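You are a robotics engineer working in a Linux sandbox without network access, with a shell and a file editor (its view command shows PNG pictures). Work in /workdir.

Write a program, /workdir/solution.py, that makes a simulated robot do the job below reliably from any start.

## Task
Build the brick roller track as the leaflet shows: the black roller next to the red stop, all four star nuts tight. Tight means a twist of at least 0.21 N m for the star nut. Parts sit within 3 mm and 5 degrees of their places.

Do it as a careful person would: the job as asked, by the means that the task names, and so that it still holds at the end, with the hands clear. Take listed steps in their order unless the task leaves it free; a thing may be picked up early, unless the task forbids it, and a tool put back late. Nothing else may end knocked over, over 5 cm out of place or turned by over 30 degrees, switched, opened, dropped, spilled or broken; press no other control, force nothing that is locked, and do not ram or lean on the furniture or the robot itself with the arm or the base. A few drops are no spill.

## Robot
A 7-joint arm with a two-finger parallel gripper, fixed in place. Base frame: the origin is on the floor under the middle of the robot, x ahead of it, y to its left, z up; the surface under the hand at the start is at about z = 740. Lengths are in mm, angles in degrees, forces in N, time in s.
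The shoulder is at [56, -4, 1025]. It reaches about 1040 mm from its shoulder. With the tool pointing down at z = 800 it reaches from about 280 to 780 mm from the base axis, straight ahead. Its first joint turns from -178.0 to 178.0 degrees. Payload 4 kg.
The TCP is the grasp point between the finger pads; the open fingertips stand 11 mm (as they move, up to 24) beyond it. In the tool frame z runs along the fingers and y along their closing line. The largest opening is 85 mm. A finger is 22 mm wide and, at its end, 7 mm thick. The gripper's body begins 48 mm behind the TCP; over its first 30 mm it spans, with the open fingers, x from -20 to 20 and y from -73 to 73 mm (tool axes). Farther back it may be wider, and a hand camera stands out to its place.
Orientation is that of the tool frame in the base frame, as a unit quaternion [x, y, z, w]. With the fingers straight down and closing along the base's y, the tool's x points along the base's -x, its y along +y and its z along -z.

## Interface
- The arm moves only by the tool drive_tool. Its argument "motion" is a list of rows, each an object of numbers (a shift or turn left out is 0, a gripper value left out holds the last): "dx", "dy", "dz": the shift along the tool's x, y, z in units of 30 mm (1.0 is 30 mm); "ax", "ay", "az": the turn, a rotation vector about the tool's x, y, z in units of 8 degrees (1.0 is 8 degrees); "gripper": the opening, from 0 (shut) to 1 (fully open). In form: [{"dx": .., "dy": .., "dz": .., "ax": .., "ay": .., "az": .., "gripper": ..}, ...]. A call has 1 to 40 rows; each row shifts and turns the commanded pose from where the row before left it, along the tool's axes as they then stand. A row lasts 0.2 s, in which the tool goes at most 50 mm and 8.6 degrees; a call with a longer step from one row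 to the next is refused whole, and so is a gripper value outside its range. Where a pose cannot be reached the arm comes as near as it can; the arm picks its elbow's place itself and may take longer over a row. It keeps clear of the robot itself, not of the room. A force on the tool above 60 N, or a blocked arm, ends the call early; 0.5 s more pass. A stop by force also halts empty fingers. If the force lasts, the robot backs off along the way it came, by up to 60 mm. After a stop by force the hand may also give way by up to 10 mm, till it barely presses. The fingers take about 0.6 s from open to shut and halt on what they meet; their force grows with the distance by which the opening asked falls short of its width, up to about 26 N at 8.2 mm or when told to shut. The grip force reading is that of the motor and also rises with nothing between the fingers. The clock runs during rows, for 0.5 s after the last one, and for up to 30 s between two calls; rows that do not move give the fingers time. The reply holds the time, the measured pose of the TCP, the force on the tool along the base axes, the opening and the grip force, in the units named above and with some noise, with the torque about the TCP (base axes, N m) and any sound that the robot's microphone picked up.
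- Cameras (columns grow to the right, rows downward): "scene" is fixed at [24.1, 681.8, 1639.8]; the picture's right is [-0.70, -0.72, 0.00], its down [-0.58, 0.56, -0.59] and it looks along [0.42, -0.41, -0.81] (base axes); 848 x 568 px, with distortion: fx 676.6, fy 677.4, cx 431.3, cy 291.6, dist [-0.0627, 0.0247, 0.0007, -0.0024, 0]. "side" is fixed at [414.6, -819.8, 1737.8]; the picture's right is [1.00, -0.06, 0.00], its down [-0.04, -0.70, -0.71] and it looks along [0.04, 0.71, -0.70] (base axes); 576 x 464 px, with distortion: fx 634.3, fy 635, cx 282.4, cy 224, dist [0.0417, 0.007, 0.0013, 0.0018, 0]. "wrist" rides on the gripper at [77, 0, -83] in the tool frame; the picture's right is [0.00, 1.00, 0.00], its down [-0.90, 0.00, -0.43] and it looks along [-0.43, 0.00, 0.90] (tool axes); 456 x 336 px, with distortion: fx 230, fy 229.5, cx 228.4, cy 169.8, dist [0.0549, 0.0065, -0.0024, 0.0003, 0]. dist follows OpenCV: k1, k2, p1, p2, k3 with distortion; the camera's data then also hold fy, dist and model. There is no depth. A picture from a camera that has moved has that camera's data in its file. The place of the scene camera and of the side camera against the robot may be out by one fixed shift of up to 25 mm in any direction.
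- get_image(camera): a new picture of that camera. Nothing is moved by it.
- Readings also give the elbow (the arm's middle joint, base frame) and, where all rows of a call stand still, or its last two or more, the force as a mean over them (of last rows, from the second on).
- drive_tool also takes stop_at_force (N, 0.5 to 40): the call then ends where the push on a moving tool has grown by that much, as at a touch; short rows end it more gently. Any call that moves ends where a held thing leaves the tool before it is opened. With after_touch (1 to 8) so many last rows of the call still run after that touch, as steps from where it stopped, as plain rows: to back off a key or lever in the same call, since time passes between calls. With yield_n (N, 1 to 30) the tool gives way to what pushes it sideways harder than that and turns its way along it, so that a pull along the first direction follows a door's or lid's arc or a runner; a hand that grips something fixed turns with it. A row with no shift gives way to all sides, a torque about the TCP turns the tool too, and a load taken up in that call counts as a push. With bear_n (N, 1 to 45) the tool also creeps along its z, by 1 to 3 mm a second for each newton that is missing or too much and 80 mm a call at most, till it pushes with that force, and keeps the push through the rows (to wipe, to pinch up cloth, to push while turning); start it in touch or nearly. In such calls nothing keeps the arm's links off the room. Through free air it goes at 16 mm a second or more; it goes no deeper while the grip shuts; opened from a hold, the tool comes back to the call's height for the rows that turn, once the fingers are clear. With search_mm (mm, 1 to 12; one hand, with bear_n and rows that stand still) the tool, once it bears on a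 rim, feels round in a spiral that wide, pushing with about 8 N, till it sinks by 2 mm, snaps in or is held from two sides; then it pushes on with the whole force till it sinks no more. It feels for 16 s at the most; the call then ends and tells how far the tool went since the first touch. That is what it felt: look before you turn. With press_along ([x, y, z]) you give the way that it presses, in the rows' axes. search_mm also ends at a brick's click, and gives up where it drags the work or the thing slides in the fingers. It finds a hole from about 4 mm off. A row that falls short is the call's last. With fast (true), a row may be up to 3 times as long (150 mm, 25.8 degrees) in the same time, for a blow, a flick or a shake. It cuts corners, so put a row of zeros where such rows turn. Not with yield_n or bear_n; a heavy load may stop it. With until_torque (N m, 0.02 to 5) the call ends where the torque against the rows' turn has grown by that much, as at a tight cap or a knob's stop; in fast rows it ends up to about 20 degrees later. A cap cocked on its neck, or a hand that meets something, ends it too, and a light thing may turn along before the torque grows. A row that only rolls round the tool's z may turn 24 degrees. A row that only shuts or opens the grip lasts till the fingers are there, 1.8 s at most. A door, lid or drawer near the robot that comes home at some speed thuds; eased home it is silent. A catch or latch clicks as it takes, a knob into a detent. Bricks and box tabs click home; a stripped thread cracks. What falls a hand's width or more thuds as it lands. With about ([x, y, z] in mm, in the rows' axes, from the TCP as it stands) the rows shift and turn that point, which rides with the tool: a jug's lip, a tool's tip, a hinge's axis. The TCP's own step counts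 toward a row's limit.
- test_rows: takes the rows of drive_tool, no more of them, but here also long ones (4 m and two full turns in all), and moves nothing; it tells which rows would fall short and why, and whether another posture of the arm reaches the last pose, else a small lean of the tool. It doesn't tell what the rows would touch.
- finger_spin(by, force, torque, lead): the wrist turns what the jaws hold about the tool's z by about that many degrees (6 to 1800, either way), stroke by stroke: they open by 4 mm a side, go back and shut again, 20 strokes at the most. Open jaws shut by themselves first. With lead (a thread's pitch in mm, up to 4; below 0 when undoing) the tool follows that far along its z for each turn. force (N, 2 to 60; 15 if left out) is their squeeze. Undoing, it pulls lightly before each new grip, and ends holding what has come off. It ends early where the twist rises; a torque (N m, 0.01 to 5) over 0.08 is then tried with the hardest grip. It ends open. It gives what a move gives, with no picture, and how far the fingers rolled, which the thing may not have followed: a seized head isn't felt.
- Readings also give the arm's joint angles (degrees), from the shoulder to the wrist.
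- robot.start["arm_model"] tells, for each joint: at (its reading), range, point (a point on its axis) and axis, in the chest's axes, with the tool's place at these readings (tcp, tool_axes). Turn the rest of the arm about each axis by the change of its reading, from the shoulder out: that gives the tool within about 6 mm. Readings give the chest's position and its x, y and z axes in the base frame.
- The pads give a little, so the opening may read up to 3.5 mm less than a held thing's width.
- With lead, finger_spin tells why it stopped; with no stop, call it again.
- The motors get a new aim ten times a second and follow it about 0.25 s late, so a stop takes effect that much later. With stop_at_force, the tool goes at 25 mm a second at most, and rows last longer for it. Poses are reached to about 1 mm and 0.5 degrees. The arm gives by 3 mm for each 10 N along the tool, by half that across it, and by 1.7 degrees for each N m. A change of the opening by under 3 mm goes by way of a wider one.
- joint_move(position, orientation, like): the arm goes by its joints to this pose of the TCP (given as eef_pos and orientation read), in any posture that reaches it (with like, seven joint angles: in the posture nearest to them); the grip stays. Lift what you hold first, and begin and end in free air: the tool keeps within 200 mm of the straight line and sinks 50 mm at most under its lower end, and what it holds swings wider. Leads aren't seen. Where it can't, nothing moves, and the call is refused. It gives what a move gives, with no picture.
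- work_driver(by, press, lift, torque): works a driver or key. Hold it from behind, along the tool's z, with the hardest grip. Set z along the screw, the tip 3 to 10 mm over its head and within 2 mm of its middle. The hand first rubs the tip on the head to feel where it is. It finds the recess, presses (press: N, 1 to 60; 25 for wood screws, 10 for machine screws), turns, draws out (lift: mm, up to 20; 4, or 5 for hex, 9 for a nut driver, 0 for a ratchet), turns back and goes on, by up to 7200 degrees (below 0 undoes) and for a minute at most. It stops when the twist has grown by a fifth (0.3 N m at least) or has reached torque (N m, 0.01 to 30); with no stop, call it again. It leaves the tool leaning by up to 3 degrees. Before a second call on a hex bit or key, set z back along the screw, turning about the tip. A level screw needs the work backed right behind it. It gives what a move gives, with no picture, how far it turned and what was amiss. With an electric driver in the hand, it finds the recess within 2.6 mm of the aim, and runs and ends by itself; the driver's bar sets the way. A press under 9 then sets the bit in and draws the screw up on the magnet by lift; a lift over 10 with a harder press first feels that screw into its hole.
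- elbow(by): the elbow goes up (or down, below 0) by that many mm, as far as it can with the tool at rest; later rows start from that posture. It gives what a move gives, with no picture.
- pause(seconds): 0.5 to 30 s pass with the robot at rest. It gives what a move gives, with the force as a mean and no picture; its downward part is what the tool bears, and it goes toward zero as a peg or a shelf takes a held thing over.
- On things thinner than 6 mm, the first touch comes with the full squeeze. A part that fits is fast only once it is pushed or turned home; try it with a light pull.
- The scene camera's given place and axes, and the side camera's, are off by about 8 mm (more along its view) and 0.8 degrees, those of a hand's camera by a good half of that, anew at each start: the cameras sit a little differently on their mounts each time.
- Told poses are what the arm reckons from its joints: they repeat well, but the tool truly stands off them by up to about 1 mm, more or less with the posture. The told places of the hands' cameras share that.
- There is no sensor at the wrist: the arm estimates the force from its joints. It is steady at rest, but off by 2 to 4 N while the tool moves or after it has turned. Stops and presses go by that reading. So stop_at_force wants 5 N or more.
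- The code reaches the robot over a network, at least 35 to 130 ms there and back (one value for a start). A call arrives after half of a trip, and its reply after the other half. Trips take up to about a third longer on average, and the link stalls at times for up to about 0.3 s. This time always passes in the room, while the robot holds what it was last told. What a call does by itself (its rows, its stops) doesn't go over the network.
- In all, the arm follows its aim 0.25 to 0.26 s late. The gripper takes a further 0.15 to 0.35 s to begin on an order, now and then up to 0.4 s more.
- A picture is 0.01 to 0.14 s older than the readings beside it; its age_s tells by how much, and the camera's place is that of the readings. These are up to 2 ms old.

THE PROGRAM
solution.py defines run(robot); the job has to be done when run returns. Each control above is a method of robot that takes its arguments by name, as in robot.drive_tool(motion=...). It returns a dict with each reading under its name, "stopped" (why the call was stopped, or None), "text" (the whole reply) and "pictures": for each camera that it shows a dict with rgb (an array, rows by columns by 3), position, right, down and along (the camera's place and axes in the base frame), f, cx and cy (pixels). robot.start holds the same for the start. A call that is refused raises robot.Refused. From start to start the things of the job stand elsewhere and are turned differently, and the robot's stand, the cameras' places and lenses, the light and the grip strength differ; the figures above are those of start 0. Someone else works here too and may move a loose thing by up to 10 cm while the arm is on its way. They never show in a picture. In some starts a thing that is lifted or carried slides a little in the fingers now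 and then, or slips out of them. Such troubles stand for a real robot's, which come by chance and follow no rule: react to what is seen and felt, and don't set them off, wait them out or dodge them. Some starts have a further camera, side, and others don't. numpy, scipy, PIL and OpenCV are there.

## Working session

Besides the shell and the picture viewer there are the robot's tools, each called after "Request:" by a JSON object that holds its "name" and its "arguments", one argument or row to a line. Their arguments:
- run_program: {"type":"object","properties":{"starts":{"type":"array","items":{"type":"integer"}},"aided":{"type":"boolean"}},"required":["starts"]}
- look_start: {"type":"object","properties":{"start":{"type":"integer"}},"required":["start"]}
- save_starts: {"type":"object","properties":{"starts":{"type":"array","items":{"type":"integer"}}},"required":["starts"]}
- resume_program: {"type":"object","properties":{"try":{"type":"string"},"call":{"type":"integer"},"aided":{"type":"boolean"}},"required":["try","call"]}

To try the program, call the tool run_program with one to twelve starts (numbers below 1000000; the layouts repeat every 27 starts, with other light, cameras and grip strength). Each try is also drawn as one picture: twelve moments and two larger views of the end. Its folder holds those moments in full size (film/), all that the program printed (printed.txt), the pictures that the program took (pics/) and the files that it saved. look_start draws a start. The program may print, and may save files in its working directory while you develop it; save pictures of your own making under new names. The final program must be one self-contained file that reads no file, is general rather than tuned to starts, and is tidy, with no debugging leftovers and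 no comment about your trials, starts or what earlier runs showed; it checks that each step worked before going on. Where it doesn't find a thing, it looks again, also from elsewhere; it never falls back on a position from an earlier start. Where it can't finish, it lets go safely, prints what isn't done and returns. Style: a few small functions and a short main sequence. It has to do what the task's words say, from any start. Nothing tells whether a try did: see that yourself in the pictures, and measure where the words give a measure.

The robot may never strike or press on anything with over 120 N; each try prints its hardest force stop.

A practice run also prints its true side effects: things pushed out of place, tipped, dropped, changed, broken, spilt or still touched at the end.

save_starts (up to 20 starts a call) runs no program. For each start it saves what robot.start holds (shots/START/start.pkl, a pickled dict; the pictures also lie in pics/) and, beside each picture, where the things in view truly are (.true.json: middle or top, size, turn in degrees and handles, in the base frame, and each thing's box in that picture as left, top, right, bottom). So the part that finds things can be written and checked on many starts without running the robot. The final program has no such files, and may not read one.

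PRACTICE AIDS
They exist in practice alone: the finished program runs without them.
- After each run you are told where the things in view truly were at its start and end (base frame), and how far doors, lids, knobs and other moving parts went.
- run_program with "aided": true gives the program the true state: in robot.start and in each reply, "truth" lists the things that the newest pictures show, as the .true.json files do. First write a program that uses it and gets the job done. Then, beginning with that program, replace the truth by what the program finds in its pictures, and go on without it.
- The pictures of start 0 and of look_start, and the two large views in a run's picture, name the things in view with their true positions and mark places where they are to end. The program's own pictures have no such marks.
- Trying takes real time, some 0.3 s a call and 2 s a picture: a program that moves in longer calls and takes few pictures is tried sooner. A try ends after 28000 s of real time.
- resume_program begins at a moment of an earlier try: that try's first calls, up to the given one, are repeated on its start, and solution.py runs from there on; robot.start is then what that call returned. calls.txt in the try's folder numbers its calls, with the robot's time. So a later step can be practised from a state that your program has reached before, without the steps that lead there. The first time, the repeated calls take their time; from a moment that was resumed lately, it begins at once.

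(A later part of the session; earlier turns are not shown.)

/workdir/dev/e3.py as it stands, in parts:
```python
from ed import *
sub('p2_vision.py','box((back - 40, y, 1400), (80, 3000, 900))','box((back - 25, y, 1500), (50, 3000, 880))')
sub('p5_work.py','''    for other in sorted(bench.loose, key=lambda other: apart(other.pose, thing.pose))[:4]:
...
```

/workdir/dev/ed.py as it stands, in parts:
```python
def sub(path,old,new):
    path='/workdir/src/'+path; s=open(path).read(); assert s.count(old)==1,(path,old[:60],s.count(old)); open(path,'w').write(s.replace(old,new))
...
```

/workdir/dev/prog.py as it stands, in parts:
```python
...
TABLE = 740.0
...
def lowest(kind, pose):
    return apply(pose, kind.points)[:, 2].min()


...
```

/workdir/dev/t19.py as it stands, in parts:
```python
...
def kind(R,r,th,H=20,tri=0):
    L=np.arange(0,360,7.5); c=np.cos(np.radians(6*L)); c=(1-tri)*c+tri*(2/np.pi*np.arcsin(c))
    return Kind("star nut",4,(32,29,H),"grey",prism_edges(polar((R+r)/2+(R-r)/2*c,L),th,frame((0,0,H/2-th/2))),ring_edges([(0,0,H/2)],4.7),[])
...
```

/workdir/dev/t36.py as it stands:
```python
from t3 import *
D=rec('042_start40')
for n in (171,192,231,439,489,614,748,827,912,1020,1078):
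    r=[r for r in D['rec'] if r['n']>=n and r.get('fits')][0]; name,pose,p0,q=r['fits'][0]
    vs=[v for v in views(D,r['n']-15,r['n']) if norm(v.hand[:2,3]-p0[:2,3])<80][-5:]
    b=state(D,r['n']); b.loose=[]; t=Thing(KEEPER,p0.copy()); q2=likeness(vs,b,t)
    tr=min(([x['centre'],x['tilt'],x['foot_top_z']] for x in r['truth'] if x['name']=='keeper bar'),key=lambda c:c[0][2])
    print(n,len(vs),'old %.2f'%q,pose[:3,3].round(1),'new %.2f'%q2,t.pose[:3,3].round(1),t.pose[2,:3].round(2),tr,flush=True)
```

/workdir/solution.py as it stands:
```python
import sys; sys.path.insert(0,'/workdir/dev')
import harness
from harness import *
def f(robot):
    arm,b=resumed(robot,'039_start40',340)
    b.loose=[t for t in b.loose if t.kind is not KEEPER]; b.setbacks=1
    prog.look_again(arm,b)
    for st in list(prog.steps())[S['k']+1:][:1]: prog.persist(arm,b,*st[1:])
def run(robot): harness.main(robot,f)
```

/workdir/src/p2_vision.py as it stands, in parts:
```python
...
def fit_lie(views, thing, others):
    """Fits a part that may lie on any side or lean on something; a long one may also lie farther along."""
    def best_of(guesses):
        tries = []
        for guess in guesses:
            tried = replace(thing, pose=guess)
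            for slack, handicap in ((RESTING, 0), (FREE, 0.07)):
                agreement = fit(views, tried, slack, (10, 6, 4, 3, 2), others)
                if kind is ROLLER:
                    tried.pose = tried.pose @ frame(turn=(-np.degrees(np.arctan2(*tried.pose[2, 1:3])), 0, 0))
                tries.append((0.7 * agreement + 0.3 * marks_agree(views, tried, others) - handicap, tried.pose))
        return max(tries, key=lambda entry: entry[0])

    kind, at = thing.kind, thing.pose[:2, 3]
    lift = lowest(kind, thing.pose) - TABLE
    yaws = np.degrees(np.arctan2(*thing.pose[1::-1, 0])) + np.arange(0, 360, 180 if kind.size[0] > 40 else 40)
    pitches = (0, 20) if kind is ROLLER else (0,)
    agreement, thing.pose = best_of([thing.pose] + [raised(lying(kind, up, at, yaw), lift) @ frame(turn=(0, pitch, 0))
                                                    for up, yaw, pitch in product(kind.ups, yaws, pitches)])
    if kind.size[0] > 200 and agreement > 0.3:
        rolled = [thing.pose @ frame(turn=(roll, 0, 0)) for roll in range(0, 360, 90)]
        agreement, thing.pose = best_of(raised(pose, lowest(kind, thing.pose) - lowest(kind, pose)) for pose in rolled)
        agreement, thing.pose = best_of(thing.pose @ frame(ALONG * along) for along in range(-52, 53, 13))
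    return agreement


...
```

```bash
cd /workdir/dev; cat > e.py <<'EOF'
from ed import *
sub('p2_vision.py','''        return max(tries, key=lambda entry: entry[0])
''','''        return max(tries, key=lambda entry: entry[0] + 0.04 * (lowest(kind, entry[1]) < TABLE + 2))
''')
sub('p2_vision.py','''    lift = lowest(kind, thing.pose) - TABLE
''','''    lift = lowest(kind, thing.pose) - TABLE
    lifts = (lift, 0) if 2 < lift < 15 else (lift,)
''')
sub('p2_vision.py','for up, yaw, pitch in product(kind.ups, yaws, pitches)])','for up, yaw, pitch, lift in product(kind.ups, yaws, pitches, lifts)])')
EOF
python3 e.py; sh build.sh; python3 t36.py; cp wrapper.py ../solution.py
```

```text
171 5 old 0.81 [574.4 107.  755.5] new 0.81 [574.2 129.5 751.6] [0. 1. 0.] [[575.0, 103.0, 748.0], 90, [740.0, 756.0]]
192 5 old 0.80 [574.5  75.8 755.8] new 0.79 [574.2 105.9 751.5] [0. 1. 0.] [[575.0, 83.0, 748.0], 90, [740.0, 756.0]]
231 5 old 0.81 [574.6 103.8 755.2] new 0.79 [574.3  99.9 750.2] [0. 1. 0.] [[575.0, 99.0, 748.0], 90, [740.0, 756.0]]
439 5 old 0.82 [576.6 -19.8 753.2] new 0.82 [576.6 -20.  752.8] [0. 1. 0.] [[577.0, -23.0, 748.0], 90, [740.0, 756.0]]
489 5 old 0.83 [580.4 -24.7 752.3] new 0.83 [580.3 -24.3 751.7] [0. 1. 0.] [[580.0, -23.0, 748.0], 90, [740.0, 756.0]]
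614 5 old 0.82 [580.7 -17.8 755.3] new 0.82 [580.7 -17.8 755.2] [ 0.02  1.   -0.09] [[583.0, -25.0, 751.0], 24, [740.0, 762.0]]
748 5 old 0.79 [581.9 -24.5 749.9] new 0.80 [580.9 -18.  751.5] [0. 1. 0.] [[583.0, -25.0, 751.0], 24, [740.0, 762.0]]
827 5 old 0.48 [579.  -52.5 746.5] new 0.55 [578.9 -24.6 745.9] [0. 0. 1.] [[579.0, -24.0, 749.0], 44, [740.0, 758.0]]
912 5 old 0.86 [578.8 -23.8 748.6] new 0.55 [578.9 -25.1 746. ] [0. 0. 1.] [[579.0, -24.0, 749.0], 44, [740.0, 758.0]]
1020 5 old 0.60 [575.4 -38.1 746. ] new 0.93 [575.6 -31.4 745.3] [0. 0. 1.] [[576.0, -32.0, 745.0], 0, [740.0, 750.0]]
1078 5 old 0.91 [575.5 -31.7 745.6] new 0.93 [575.5 -31.7 745.3] [0. 0. 1.] [[576.0, -32.0, 745.0], 0, [740.0, 750.0]]
```

```bash
cd /workdir; ls; wc -l src/*.py dev/prog.py solution.py; cat dev/wrapper.py; cat dev/build.sh; ls dev
```

```text
data
dev
pics
runs
shots
solution.py
src
start0
   300 src/p1_geometry.py
   342 src/p2_vision.py
   154 src/p3_arm.py
   297 src/p4_plan.py
   488 src/p5_work.py
    63 src/p6_nuts.py
    70 src/p7_main.py
  1714 dev/prog.py
     3 solution.py
  3431 total
import sys; sys.path.insert(0,'/workdir/dev')
import harness
def run(robot): harness.main(robot)
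cd /workdir; cat src/p*.py > dev/prog.py
__pycache__
a.png
acc.py
arm0.py
b.png
ba.py
ba1.npy
ba1.py
ba2.py
build.sh
cl.py
count
crop.py
data.py
drops.py
dry.py
dry2.py
e.py
e1.py
e2.py
e3.py
ed.py
ev.sh
geo.py
harness.py
hold.py
hold2.py
lg.sh
lib0.py
lj.sh
log.txt
m0.png
m1.png
m2.png
mont.py
nut.png
o1.txt
o2.txt
practice.py
prog.py
ref.pkl
show.py
slides.py
sm.sh
spacer.png
src_027
src_029
src_030
src_033
src_035
src_037
t1.py
t10.py
t11.py
t12.py
t13.py
t14.py
t15.py
t16.py
t17.py
t18.py
t19.py
t2.py
t20.py
t21.py
t22.py
t23.py
t24.py
t25.py
t26.py
t27.py
t28.py
t29.py
t3.py
t30.py
t31.py
t32.py
t33.py
t34.py
t35.py
t36.py
t4.py
t5.py
t6.py
t7.py
t8.py
t9.py
tr.sh
tt.py
wrapper.py
```

```bash
cd /workdir; sh dev/build.sh; cp -r src dev/src_043; cat dev/harness.py; cat src/p1_geometry.py src/p3_arm.py
```

```text
import sys,pickle,traceback,time,functools
import numpy as np, cv2
import prog
from prog import *
np.set_printoptions(precision=2,suppress=True,linewidth=250)
LOG=open('log.txt','w'); REC=[]; S={}
def log(*a): print(*a,file=LOG,flush=True)
def things(r):
    t=r.get('truth'); return (t['things'] if isinstance(t,dict) else t) if t else []
def yaw(p): return np.degrees(np.arctan2(p[1,0],p[0,0]))
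class Spy:
    def __init__(s,robot): s.r=robot; s.start=robot.start; s.Refused=robot.Refused; s.n=0; s.last=robot.start; s.npic=0
    def __getattr__(s,name):
        f=getattr(s.r,name)
        def g(**kw):
            s.n+=1
            try: r=f(**kw)
            except s.Refused as e: log('  #%d %s REFUSED %s'%(s.n,name,e)); raise
            if name=='get_image':
                s.npic+=1; S['truth']=things(r)
                REC.append(dict(n=s.n,pic=r['pictures'][kw['camera']],width=s.last['width'],hand=tool_pose(s.last),truth=S['truth'],step=S.get('step')))
            elif name=='test_rows':
                if 'would fall short' in r: log('  #%d test'%s.n,r['would fall short'][-150:][:110])
            elif 'eef_pos' in r:
                s.last=r
                log('  #%d %s t%.0f %s F%s T%s w%.1f j%s %s %s'%(s.n,len(kw.get('motion',[])) or name,r['time'],r['eef_pos'],r['wrist_force'],r['ft_torque'],r['width'],np.round(r['joint angles']).astype(int).tolist(),{k:v for k,v in kw.items() if k not in('motion','position','orientation','like')} or '',(r['stopped'] or '')[:160]))
            return r
        return g
def wrap(name,before=None,after=None):
    if not hasattr(prog,name): return
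    f=getattr(prog,name)
    @functools.wraps(f)
    def g(*a,**k):
        t=time.process_time(); ctx=before(*a,**k) if before else None
        try: r=f(*a,**k)
        except Trouble as e:
            log('TROUBLE in',name,e); raise
        if after: after(r,ctx,time.process_time()-t,*a,**k)
        return r
    setattr(prog,name,g)
def fit_after(r,p0,dt,views,thing,*a,**k):
    if len(views)>1 and thing.kind is not BED or S.get('mute'): return
    ax=k.get('pivot',frame(p0[:3,3]))
    d=twist(inv(ax)@thing.pose@inv(p0)@ax)
    names={'side plate':'slotted side plate','roller':'steel roller'}
    tr=[t for t in S.get('truth',[]) if t['name'] in(names.get(thing.kind.name,thing.kind.name),'brake roller' if thing.kind is ROLLER else '')]
    e=min([thing.pose[:3,3]-t['centre']+(0,0,47*(thing.kind is BED)) for t in tr],key=norm,default=np.zeros(0))
    log('    fit',thing.kind.name.split()[-1],'hand' if 'pivot' in k else '','q%.2f'%r,'d',d.round(1),'at',thing.pose[:3,3].round(1),'%.1f'%yaw(thing.pose),'err',e.round(1))
    if REC: REC[-1].setdefault('fits',[]).append((thing.kind.name,thing.pose.copy(),p0,r))
wrap('fit',lambda views,thing,*a,**k:thing.pose.copy(),fit_after)
def plan_after(r,c,dt,bench,thing,*a,**k):
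    if r:
        h=thing.pose@r[0].hand; g=r[1]@r[0].hand
        log('  plan %.1fs'%dt,thing.kind.name,thing.pose[:3,3],'cost %.0f tilt %.0f/%.0f swing %d head %.0f/%.0f'%(r[0].cost,np.degrees(np.arcsin(h[2,0])),np.degrees(np.arcsin(g[2,0])),r[0].swing,heading(h),heading(g)),'hold',inv(r[0].hand)[:3,3])
    else: log('  plan %.1fs NONE'%dt,thing.kind.name,thing.pose[:3,3])
wrap('plan',None,plan_after)
def mount_before(arm,bench,step,*a,**k):
    S['k']=S.get('k',-1)+1; name=list(prog.steps())[S['k']][0]
    S['step']=name; S['bench']=bench; S['arm']=arm
    S.setdefault('states',{})[S['spy'].n]=pickle.dumps((arm.camera,bench.bed.pose,bench.top,bench.room+bench.rack,[(t.kind.name,t.pose,t.black) for t in bench.loose],[(t.kind.name,t.pose,t.black) for t in bench.seated]))
    S.setdefault('ks',{})[S['spy'].n]=S['k']
    log('STEP',S['spy'].n,name)
wrap('persist',mount_before)
def stock_after(r,c,dt,views,bench,*a,**k):
    log('STOCK %.1fs'%dt,[(t.kind.name[-4:],*t.pose[:3,3].round().astype(int).tolist(),round(yaw(t.pose)))+(('B',) if t.black else ()) for t in bench.loose])
wrap('take_stock',None,stock_after)
wrap('find_parts',None,lambda r,c,dt,arm,bench,views:stock_after(r,c,dt,views,bench))
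def err(thing):
    tr=[t for r in REC[-6:] for t in r['truth'] if t['name'].endswith(thing.kind.name)]
    return min([thing.pose[:3,3]-t['centre'] for t in tr],key=norm,default=np.zeros(0)).round(1)
def lie_before(views,thing,others): S['mute']=1; return thing.pose.copy()
def lie_after(r,p0,dt,views,thing,others):
    S['mute']=0; thing.q=r
    if S.get('hush'): return
    log('    lie %.1fs'%dt,thing.kind.name,len(views),'q%.2f'%r,'from',p0[:3,3].round(),'at',thing.pose[:3,3].round(1),'up',thing.pose[2,:3].round(2),'yaw %.0f'%yaw(thing.pose),'err',err(thing))
    if REC and len(views)!=4: REC[-1].setdefault('fits',[]).append((thing.kind.name,thing.pose.copy(),p0,r))
wrap('fit_lie',lie_before,lie_after)
def off_after(r,c,dt,arm,bench,seat,*a): log('    off',load_offsets(arm,bench.bed.pose@seat).round(1).tolist(),'defl',(arm.pose[:3,3]-arm.aim[:3,3]).round(1))
for n in('enter','press_home'): wrap(n,None,off_after)
def cal_after(r,m0,dt,views,th): log('CAL %.1fs'%dt,len(views),len(th),twist(inv(m0)@views[0].camera.mount).round(2),th[0].pose[:2,3].round(1))
wrap('calibrate',lambda v,t:v[0].camera.mount.copy(),cal_after)
wrap('unwind',lambda *a:log('UNWIND'))
wrap('line_up',lambda *a:log('    lineup'))
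for n in('pick','travel','look_closely','tighten','fetch','set_down','free_hand','rearrange','press_home','look_again'): wrap(n)
def nut_before(*a): S['mute']=1
def nut_after(r,c,dt,views,nut,*a):
    S['mute']=0
    if nut.pose[2,3]>800: log('    nut q%.2f'%r,len(views),nut.pose[:3,3].round(1),'%.0f'%(yaw(nut.pose)%60))
wrap('fit_nut',nut_before,nut_after)
KN={k.name:k for k in KINDS+(BED,)}
def mkbench(bp,top,room):
    if len(room)==5: room=[room[1],room[0],box((room[0].pose[0,3]-75,0,1500),(50,3000,880))]+room[2:]
    b=Bench(Thing(BED,bp),top,room[:3]); b.rack=room[3:]; return b
def restore(arm,run,n):
    st=pickle.load(open(f'/workdir/runs/{run}/rec.pkl','rb'))['states'][n]
    arm.camera,bp,top,room,loose,seated=pickle.loads(st)
    S['arm']=arm
    b=mkbench(bp,top,room); b.loose=[Thing(KN[n],p,k) for n,p,k in loose]; b.seated=[Thing(KN[n],p,k) for n,p,k in seated]
    return b
def main(robot,f=None):
    spy=S['spy']=Spy(robot); t=time.process_time()
    try: (f or prog.run)(spy)
    except Exception:
        log(traceback.format_exc()); print(S.get('step'),traceback.format_exc()[-500:])
    finally:
        pickle.dump(dict(rec=REC,states=S.get('states'),ks=S.get('ks'),searches=S.get('searches'),camera=S['arm'].camera if 'arm' in S else None),open('rec.pkl','wb'))
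        print('cpu %.0f'%(time.process_time()-t))
globals().update({k:v for k,v in vars(prog).items() if callable(v) and not k.startswith('_')})
def resumed(robot,run,n):
    """arm and bench at the step that began at call n of the run; the arm is where the resumed call left it"""
    now=robot.start; robot.start=pickle.load(open('/workdir/shots/%s/start.pkl'%run.split('start')[1],'rb'))
    arm=Arm(robot); arm.reading=robot.last=now if 'eef_pos' in now else robot.pause(seconds=0.5); arm.aim=arm.pose
    S['k']=pickle.load(open(f'/workdir/runs/{run}/rec.pkl','rb'))['ks'][n]-1
    return arm,restore(arm,run,n)
def practise(seed,chance,kinds=None,skip_nuts=True,along=0.7,start=0):
    """dev only: let go of parts on their way, to practise finding and righting them"""
    rng=np.random.default_rng(seed); follow=Arm.follow; trav=prog.travel; done=set()
    def travel(arm,bench,goal,opening=None,onward=()):
        if not arm.load or S['step'] in done: return trav(arm,bench,goal,opening,onward)
        done.add(S['step'])
        if rng.random()>chance.get(arm.load.kind.name.split()[-1],0): return trav(arm,bench,goal,opening,onward)
        def cut(self,moves,opening=None,rest=0,**o):
            if len(moves)<4 or not rest: return follow(self,moves,opening,rest,**o)
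            Arm.follow=follow
            k=int(len(moves)*(rng.uniform(start,1) if rng.random()<along else 0.15*rng.random()))
            if k: follow(self,moves[:k])
            log('DROP',S['step'],k,len(moves),self.pose[:3,3].round())
            follow(self,moves[max(0,k-1):k+3],self.width+10); self.grip(0)
            raise Trouble('practice drop')
        Arm.follow=cut
        try: return trav(arm,bench,goal,opening,onward)
        finally: Arm.follow=follow
    prog.travel=travel
    if skip_nuts:
        st=list(prog.steps()); st=[s for s in st if 'tight' not in s[0] and 'after star' not in s[0]]; prog.steps=lambda:st
    per=prog.persist
    def persist(arm,bench,step,*a):
        try: return per(arm,bench,step,*a)
        except Trouble:
            print('FAILED',S['step'])
            if a and a[0] in(PLATE,KEEPER,RAIL) : raise
    prog.persist=persist
def quiet():
    prog.print=lambda *a: None if a[0]=='Trouble:' else print(str(a)[:60])
for n in('drag','shift_to'): wrap(n,lambda arm,b,t,x,y,n=n:log(n.upper(),t.kind.name,t.pose[:3,3].round(),'up',t.pose[2,:3].round(2),'->',y.round() if y.ndim==1 else (y[:3,3].round(),y[2,:3].round(2))))
wrap('tip_over',lambda arm,b,t,g,e:log('TIP',t.kind.name,t.pose[:3,3].round()))
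def snap(b): return pickle.dumps((None,b.bed.pose,b.top,b.room+b.rack,[(t.kind.name,t.pose,t.black) for t in b.loose],[(t.kind.name,t.pose,t.black) for t in b.seated]))
_sight=prog.sightings
def sightings(views,bench,kind):
    ids={id(v.picture) for v in views}; t=time.process_time(); m=S.get('hush'); S['hush']=1
    S.setdefault('searches',[]).append(dict(n=S['spy'].n,kind=kind.name,bench=snap(bench),views=[r['n'] for r in REC if id(r['pic']) in ids]))
    for thing in _sight(views,bench,kind):
        S['hush']=0; log('  SIGHT %.0fs'%(time.process_time()-t),kind.name,'q%.2f'%getattr(thing,'q',0),thing.pose[:3,3].round(),thing.pose[2,:3].round(2)); yield thing
    S['hush']=0; log('  SIGHT none more',kind.name)
prog.sightings=sightings
"""Builds the brick roller track with the wrist camera alone.

Poses are 4 x 4 matrices in the base frame, in mm and degrees. A part's frame lies in its
middle, with x along its length and z up as it sits in the finished track.
"""
from collections import namedtuple
from contextlib import suppress
from dataclasses import dataclass, replace
from functools import cached_property, lru_cache
from itertools import islice, product
from random import random

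import cv2
import numpy as np
from numpy.linalg import inv, norm
from scipy.spatial.transform import Rotation

TABLE = 740.0
ALONG, ACROSS, UP = np.eye(3)


class Trouble(Exception):
    """A step did not work."""


# ------------------------------------------------------------------ poses and solids

def frame(at=(0, 0, 0), turn=(0, 0, 0)):
    pose = np.eye(4)
    pose[:3, :3] = Rotation.from_rotvec(turn, degrees=True).as_matrix()
    pose[:3, 3] = at
    return pose


def twist(pose):
    """The shift and the rotation vector of a pose, as six numbers."""
    return np.r_[pose[:3, 3], Rotation.from_matrix(pose[:3, :3]).as_rotvec(degrees=True)]


def apply(pose, points):
    return np.asarray(points, float) @ pose[:3, :3].T + pose[:3, 3]


def raised(pose, height):
    return frame((0, 0, height)) @ pose


def apart(a, b):
    return norm(a[:3, 3] - b[:3, 3])


def unit(vectors):
    return vectors / (norm(vectors, axis=-1, keepdims=True) + 1e-9)


def polar(radius, angle):
    return np.stack([radius * np.cos(np.radians(angle)), radius * np.sin(np.radians(angle))], -1)


Solid = namedtuple("Solid", "pose half radius")  # a box whose edges along z may be rounded


def box(at, size, radius=0, turn=(0, 0, 0)):
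    return Solid(frame(at, turn), np.array(size) / 2, radius)


def moved(pose, solids):
    return [s._replace(pose=pose @ s.pose) for s in solids]


def corners(solid):
    return apply(solid.pose, np.array(list(product((-1, 1), repeat=3))) * solid.half)


def distance(solid, points):
    """How far the points are outside the solid; below zero inside it."""
    q = np.abs((points - solid.pose[:3, 3]) @ solid.pose[:3, :3]) - solid.half
    u, v = q[..., 0] + solid.radius, q[..., 1] + solid.radius
    flat = np.hypot(np.maximum(u, 0), np.maximum(v, 0)) + np.minimum(np.maximum(u, v), 0)
    return np.maximum(flat - solid.radius, q[..., 2])


def skin(solids, step):
    """Points spread over the surfaces of the solids."""
    cloud = []
    for s in solids:
        axes = [np.linspace(-h, h, int(2 * h / step) + 2) for h in s.half]
        p = np.stack(np.meshgrid(*axes), -1).reshape(-1, 3)
        p = p[(np.abs(p) > s.half - 1e-6).any(1)]
        core = np.clip(p[:, :2], s.radius - s.half[:2], s.half[:2] - s.radius)
        out = p[:, :2] - core
        p[:, :2] = core + unit(out) * np.minimum(norm(out, axis=1, keepdims=True), s.radius)
        cloud.append(apply(s.pose, p))
    return np.vstack(cloud)


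def clearance(solids, points):
    """The least distance of the points from the solids, up to 30 mm."""
    low, high = points.min(0) - 30, points.max(0) + 30
    least = 30.0
    for s in solids:
        span = np.abs(s.pose[:3, :3]) @ s.half
        if (s.pose[:3, 3] + span > low).all() and (s.pose[:3, 3] - span < high).all():
            least = min(least, distance(s, points).min())
    return least


def in_sight(eye, points, solids):
    """Which of the points no solid hides from the eye."""
    seen = np.ones(len(points), bool)
    points = points + 3 * unit(eye - points)
    for s in solids:
        near, far = ((p - s.pose[:3, 3]) @ s.pose[:3, :3] for p in (points, eye))
        cuts = [(side * (s.half + 1) - near) / (far - near + 1e-9) for side in (1, -1)]
        seen &= np.maximum(np.minimum(*cuts).max(1), 0) > np.minimum(np.maximum(*cuts).min(1), 1)
    return seen


# ------------------------------------------------------------------ the parts

def prism_edges(polygon, height, pose=np.eye(4), step=5):
    """Points on a prism's edges, each with the edge's direction and its two faces' normals."""
    a = np.c_[polygon, np.zeros(len(polygon))]
    along = np.roll(a, -1, 0) - a
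    out = unit(np.cross(along, UP))
    edges = []
    for i in range(len(a)):
        for k in shares(norm(along[i]), step):
            edges += [(a[i] + k * along[i] + side * height / 2 * UP, unit(along[i]), out[i], side * UP)
                      for side in (1, -1)]
        edges += [(a[i] + (k - 0.5) * height * UP, UP, out[i], out[i - 1]) for k in shares(height, step)]
    edges = np.array(edges) @ pose[:3, :3].T
    edges[:, 0] += pose[:3, 3]
    return edges


def shares(length, step):
    count = max(1, round(length / step))
    return (np.arange(count) + 0.5) / count


def ring_edges(centres, radius, light_inside=False):
    """Points on circles that lie in level faces, with direction, bright side and face normal."""
    edges = []
    for centre, angle in product(centres, range(0, 360, 15)):
        out = np.r_[polar(1, angle), 0]
        edges.append((centre + radius * out, np.cross((0, 0, 1), out),
                      -out if light_inside else out, (0, 0, np.sign(centre[2]))))
    return np.array(edges).reshape(-1, 4, 3)


def rectangle(length, width):
    return np.array([(1, -1), (1, 1), (-1, 1), (-1, -1)]) * (length / 2, width / 2)


def circle(radius):
    return polar(radius, np.arange(0, 360, 15))


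def hole_pair(offset, height, radius):
    return ring_edges(list(product((offset, -offset), (0,), (height / 2, -height / 2))), radius)


@dataclass(eq=False)
class Kind:
    name: str
    count: int
    size: tuple
    colour: str
    outline: np.ndarray
    marks: np.ndarray  # edges between light and dark: holes, and the mouths of slots
    solids: list
    ups: tuple = (UP, ACROSS)  # the directions in it that can point up when it lies on the table

    @cached_property
    def points(self):
        return skin(self.solids, 8)

    @property
    def ends(self):
        """Two points near its ends, or twice its middle if it is round."""
        return np.outer((1, -1), ALONG) * (self.size[0] / 2 - 15) * (self.size[0] > 40)


def plain_kind(name, count, size, colour, marks):
    return Kind(name, count, size, colour, prism_edges(rectangle(*size[:2]), size[2]), marks,
                [box((0, 0, 0), size)])


SLOTS = (104, 52, 0, -52, -104)
STUDS = [(135, -62), (-135, 62), (-135, -62), (135, 62)]
STUD_TOP = 99
PIN_LINE = 142
NO_MARKS = ring_edges([], 0)

BED = plain_kind("track bed", 1, (330, 150, 8), "grey", NO_MARKS)
BED.solids += [box((x, y, STUD_TOP / 2), (8, 8, STUD_TOP), 4) for x, y in STUDS]
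BED.solids += [box((PIN_LINE, y, 12), (6, 6, 24), 3) for y in (26, -26)]
KEEPER = plain_kind("keeper bar", 2, (300, 16, 10), "grey", hole_pair(135, 10, 4.5))
RAIL = plain_kind("guide rail", 2, (300, 18, 14), "yellow", hole_pair(135, 14, 4.5))
STOP = plain_kind("end stop", 1, (84, 16, 70), "red", hole_pair(26, 70, 3.5))
PLATE = plain_kind("side plate", 2, (300, 16, 40), "blue", hole_pair(135, 40, 4.5))
NOTCH = [(6.5, 20), (4.5, 16), (4.5, 6), (-4.5, 6), (-4.5, 16), (-6.5, 20)]
PLATE.outline = prism_edges([(150, -20), (150, 20), *[(s + x, z) for s in SLOTS for x, z in NOTCH],
                             (-150, 20), (-150, -20)], 16, frame(turn=(90, 0, 0)))
PLATE.outline = PLATE.outline[(np.abs(PLATE.outline[:, 0, 1]) > 7.9) | (np.abs(PLATE.outline[:, 0, 0]) > 140)]
PLATE.marks = np.vstack([PLATE.marks, [((s + 6.5 * side, y, 20), (0, 1, 0), (side, 0, 0), (-0.9 * side, 0, 0.4))
                                       for s, side, y in product(SLOTS, (1, -1), range(-5, 6, 2))]])
GLEAM = np.array([((end * x, 2.5 * side, 2), ALONG, -side * ACROSS, UP)  # of a roller's axle; no mark to measure by
                  for end, x, side in product((1, -1), range(53, 66, 3), (1, -1))], float)
ROLLER = Kind("roller", 5, (100, 32, 32), "grey", prism_edges(circle(16), 100, frame(turn=(0, 90, 0))),
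              NO_MARKS, [box((0, 0, 0), (32, 32, 100), 16, (0, 90, 0)),
                         box((0, 0, 0), (8, 8, 134), 4, (0, 90, 0))])
FACES = [(0, 0, 10), (0, 0, -10)]
SPACER = Kind("spacer", 4, (18, 18, 20), "white", prism_edges(circle(9), 20),
              np.vstack([ring_edges(FACES, 4.4), ring_edges(FACES, 9, True)]),
              [box((0, 0, 0), (18, 18, 20), 9)])
BARREL = np.array([(np.r_[polar(9, angle), z], np.r_[polar(1, angle + 90), 0], -np.sign(z) * UP, np.r_[polar(1, angle), 0])
                   for angle, z in product(range(0, 360, 10), (10, -10))])  # the marks of a spacer on its side
LOBES = np.arange(0, 360, 10)
NUT = Kind("star nut", 4, (32, 32, 19), "grey",
           prism_edges(polar(14.1 + 1.6 * np.cos(np.radians(6 * LOBES)), LOBES), 12, frame((0, 0, 3.5))),
           np.vstack([ring_edges([(0, 0, 9.5)], 4.7), ring_edges([(0, 0, -9.5)], 3.6), ring_edges([(0, 0, -9.5)], 8.2, True)]),
           [box((0, 0, 3.5), (32, 32, 12), 16), box((0, 0, 0), (16, 16, 19), 8)])
BOSS = prism_edges(circle(8), 7, frame((0, 0, -6)))  # the brass foot of a nut
NUT.ups = (UP, -UP, ALONG, ACROSS, np.array([0.66, 0, 0.75]), np.array([0, 0.66, 0.75]))
PLATE.ups, ROLLER.ups = (UP, ACROSS, -UP), (UP,)
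KINDS = (PLATE, RAIL, STOP, KEEPER, ROLLER, SPACER, NUT)

SEATS = {PLATE: [frame((0, y, 24)) for y in (-62, 62)],  # in the bed's frame, in the order of work
         STOP: [frame((PIN_LINE, 0, 39), (0, 0, 90))],
         ROLLER: [frame((x, 0, 34), (0, 0, 90)) for x in SLOTS],
         KEEPER: [frame((0, y, 49)) for y in (-62, 62)],
         SPACER: [frame((*stud, 64)) for stud in STUDS],
         RAIL: [frame((0, y, 81)) for y in (-62, 62)],
         NUT: [frame((*stud, 104.5)) for stud in STUDS]}  # on the start of the thread


def lowest(kind, pose):
    return apply(pose, kind.points)[:, 2].min()


def lying(kind, up, at=(0, 0), yaw=0):
    """The pose of a part that rests on the table with this of its directions pointing up."""
    pitch, roll = np.degrees([-np.arcsin(up[0]), np.arctan2(up[1], up[2])])
    return (frame((*at, TABLE - (kind.points @ up).min()), (0, 0, yaw))
            @ frame(turn=(0, pitch, 0)) @ frame(turn=(roll, 0, 0)))


@dataclass(eq=False)
class Thing:
    kind: Kind
    pose: np.ndarray
    black: bool = False
    astray: bool = False  # found again after it was lost

    @property
    def solids(self):
        return moved(self.pose, self.kind.solids)


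def can_roll(thing):
    return thing.kind is ROLLER or thing.kind is SPACER and abs(thing.pose[2, 2]) < 0.7


def solids_of(things):
    return [solid for thing in things for solid in thing.solids]


def shift(things, motion):
    for thing in things:
        thing.pose = motion @ thing.pose


# ------------------------------------------------------------------ the hand's shape

OPEN = 85
BODY = [box((0, 0, -101), (80, 80, 78), 40), box((0, 0, -250), (94, 94, 220), 47),
        box((65, 0, -165), (42, 92, 42)), box((85, 0, -96), (40, 30, 40)), box((-47, 0, -102), (26, 36, 36))]


def fingertip(opening):
    """How far the fingertips stand beyond the TCP."""
    return np.sqrt(57 ** 2 - (opening / 2 - 6) ** 2) - 33


def fingers(opening):
    tip, gap = fingertip(opening), opening / 2
    links = 62 + opening / 7
    spans = [(11, gap, gap + 8, tip - 15, tip), (11, gap, gap + 14, tip - 38, tip - 15),
             (14, gap, gap + 32, tip - 58, tip - 38), (20, gap, (gap + 36 + links) / 2, -50, tip - 58),
             (20, 0, links, -95, -50)]
    return [box((0, side * (y0 + y1) / 2, (z0 + z1) / 2), (2 * x, y1 - y0, z1 - z0))
            for (x, y0, y1, z0, z1), side in product(spans, (1, -1))]


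@lru_cache(None)
def hand_points(opening):
    return np.vstack([skin(fingers(opening), 5), skin(BODY, 12)])


# ------------------------------------------------------------------ the arm

SHOULDER = np.array([60.0, 0, 1025])
UPPER_ARM, FOREARM, HAND_LENGTH, REACH = 421, 314, 309.5, 729


def hand_at(at, yaw, tilt=0):
    """Fingers down; at yaw 0 the camera is on the -x side, and a positive tilt raises it."""
    return frame(at, (0, 0, yaw)) @ frame(turn=(0, 180 + tilt, 0))


def bearing(point):
    return np.degrees(np.arctan2(point[1] - SHOULDER[1], point[0] - SHOULDER[0]))


def wrist_of(hand):
    return hand[:3, 3] - HAND_LENGTH * hand[:3, 2]


def heading(hand):
    """The yaw of the closing line, counted so that turning to it never crosses the wrist's stop."""
    outward = bearing(wrist_of(hand))
    return outward + (np.degrees(np.arctan2(-hand[0, 1], hand[1, 1])) - outward) % 360 - 360


def roll_of(hand):
    """How far the wrist is rolled from where the camera faces outward."""
    return abs(heading(hand) + 180 - bearing(wrist_of(hand)))


def in_reach(hand, margin=0):
    """Whether the arm gets there with its elbow up and its wrist bent downward and in range."""
    line = wrist_of(hand) - SHOULDER
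    span = norm(line)
    if not 290 + margin < span < REACH - margin or norm(line[:2]) < 150:
        return False
    line /= span
    along = (span ** 2 + UPPER_ARM ** 2 - FOREARM ** 2) / (2 * span)
    forearm = unit((span - along) * line - np.sqrt(UPPER_ARM ** 2 - along ** 2) * unit(UP - line[2] * line))
    bend = np.degrees(np.arccos(forearm @ hand[:3, 2]))
    downward = np.cross(forearm, hand[:3, 2]) @ unit(np.cross(UP, line)) > margin / 40
    return downward and bend < 114 - margin and roll_of(hand) < 160 - 2 * margin


def path(start, goal, step=45, long_way=False):
    """Poses a row apart along the straight line; long_way turns the way the wrist's stop allows."""
    spin = heading(goal) - heading(start) if long_way else 0
    rest = twist(inv(frame(turn=(0, 0, spin)) @ start) @ goal)[3:]
    count = int(max(apart(start, goal) / step, (abs(spin) + norm(rest)) / 8)) + 1
    poses = []
    for k in np.arange(1, count + 1) / count:
        poses.append(frame(turn=(0, 0, spin * k)) @ start @ frame(turn=rest * k))
        poses[-1][:3, 3] = start[:3, 3] * (1 - k) + goal[:3, 3] * k
    return poses


def rows_for(start, moves):
    """The rows for these poses and openings of the fingers, and the pose at their end."""
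    rows = []
    for move in moves:
        if np.isscalar(move):
            rows.append({"gripper": min(move / OPEN, 1.0)})
        else:
            step = twist(inv(start) @ move) / (30, 30, 30, 8, 8, 8)
            rows.append(dict(zip(("dx", "dy", "dz", "ax", "ay", "az"), step.tolist())))
            start = move
    return rows, start


class Arm:
    """Moves by poses in the base frame. The aim is the pose last commanded; a load pushes the tool off it."""

    def __init__(self, robot):
        self.robot, self.reading = robot, robot.start
        self.camera = Camera(robot.start)
        self.aim = self.pose
        self.load = self.hold = None  # the thing in the hand, and its pose in the tool's frame

    @property
    def pose(self):
        return tool_pose(self.reading)

    @property
    def width(self):
        return self.reading["width"]

    def call(self, control, **arguments):
        try:
            return getattr(self.robot, control)(**arguments)
        except self.robot.Refused as refusal:
            raise Trouble(refusal) from None

    def can_follow(self, poses):
        rows, _ = rows_for(self.aim, poses[::-(len(poses) // 40 + 1)][::-1])
        return "would fall short" not in self.call("test_rows", motion=rows)

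    def follow(self, moves, opening=None, rest=0, **options):
        """Drives through poses and openings of the fingers; false where a stop that was asked for ended it."""
        moves = moves + moves[-1:] * rest
        for first in range(0, len(moves), 40):
            rows, aim = rows_for(self.aim, moves[first:first + 40])
            if opening is not None:
                rows[0]["gripper"] = min(opening / OPEN, 1.0)
            self.reading = self.call("drive_tool", motion=rows, **options)
            stopped, miss = self.reading["stopped"], twist(inv(aim) @ self.pose)
            if stopped or norm(miss[:3]) > 8 + norm(self.reading["wrist_force"]) or norm(miss[3:]) > 6:
                self.aim = self.pose
                if options and stopped and "left the tool" not in stopped:
                    return False
                raise Trouble(stopped or "the arm fell short of its way")
            self.aim = aim
        return True

    def go(self, goal, step=45, **options):
        return self.follow(path(self.aim, goal, step), **options)

    def rise(self, height, step=45, **options):
        return self.go(raised(self.aim, height), step, **options)

    def correct(self, goal, step=45, **options):
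        """Moves by as much as the tool is measured to be off the goal."""
        self.aim = self.pose
        return self.go(goal, step, rest=2, **options)

    def grip(self, opening):
        self.follow([opening])

    def look(self):
        picture = self.call("get_image", camera="wrist")["pictures"]["wrist"]
        return View(self.camera, picture, self.pose, min(self.width, OPEN), close=bool(self.load))

    def pose_at(self, angles):
        """The tool's pose at these joint angles."""
        start, model = self.robot.start, self.robot.start["arm_model"]
        pose = chest = frame(start["chest position"])
        for angle, at, point, axis in zip(angles, model["at"], model["point"], model["axis"]):
            pose = pose @ frame(point, np.multiply(axis, angle - at)) @ frame(np.negative(point))
        return pose @ inv(chest) @ tool_pose(start)

    def move_joints(self, angles):
        """Goes by the joints to these angles, unless the arm finds no way there."""
        pose = self.pose_at(angles)
        with suppress(self.robot.Refused):
            self.reading = self.robot.joint_move(position=pose[:3, 3].tolist(), like=angles.tolist(),
                                                 orientation=Rotation.from_matrix(pose[:3, :3]).as_quat().tolist())
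            self.aim = self.pose
            if self.reading["stopped"]:
                raise Trouble(self.reading["stopped"])

    def points(self, opening=0):
        """Points on the hand and its load, in the tool's frame."""
        points = hand_points(round(min(OPEN, max(self.width, opening))))
        return np.vstack([points, apply(self.hold, self.load.kind.points)]) if self.load else points
```

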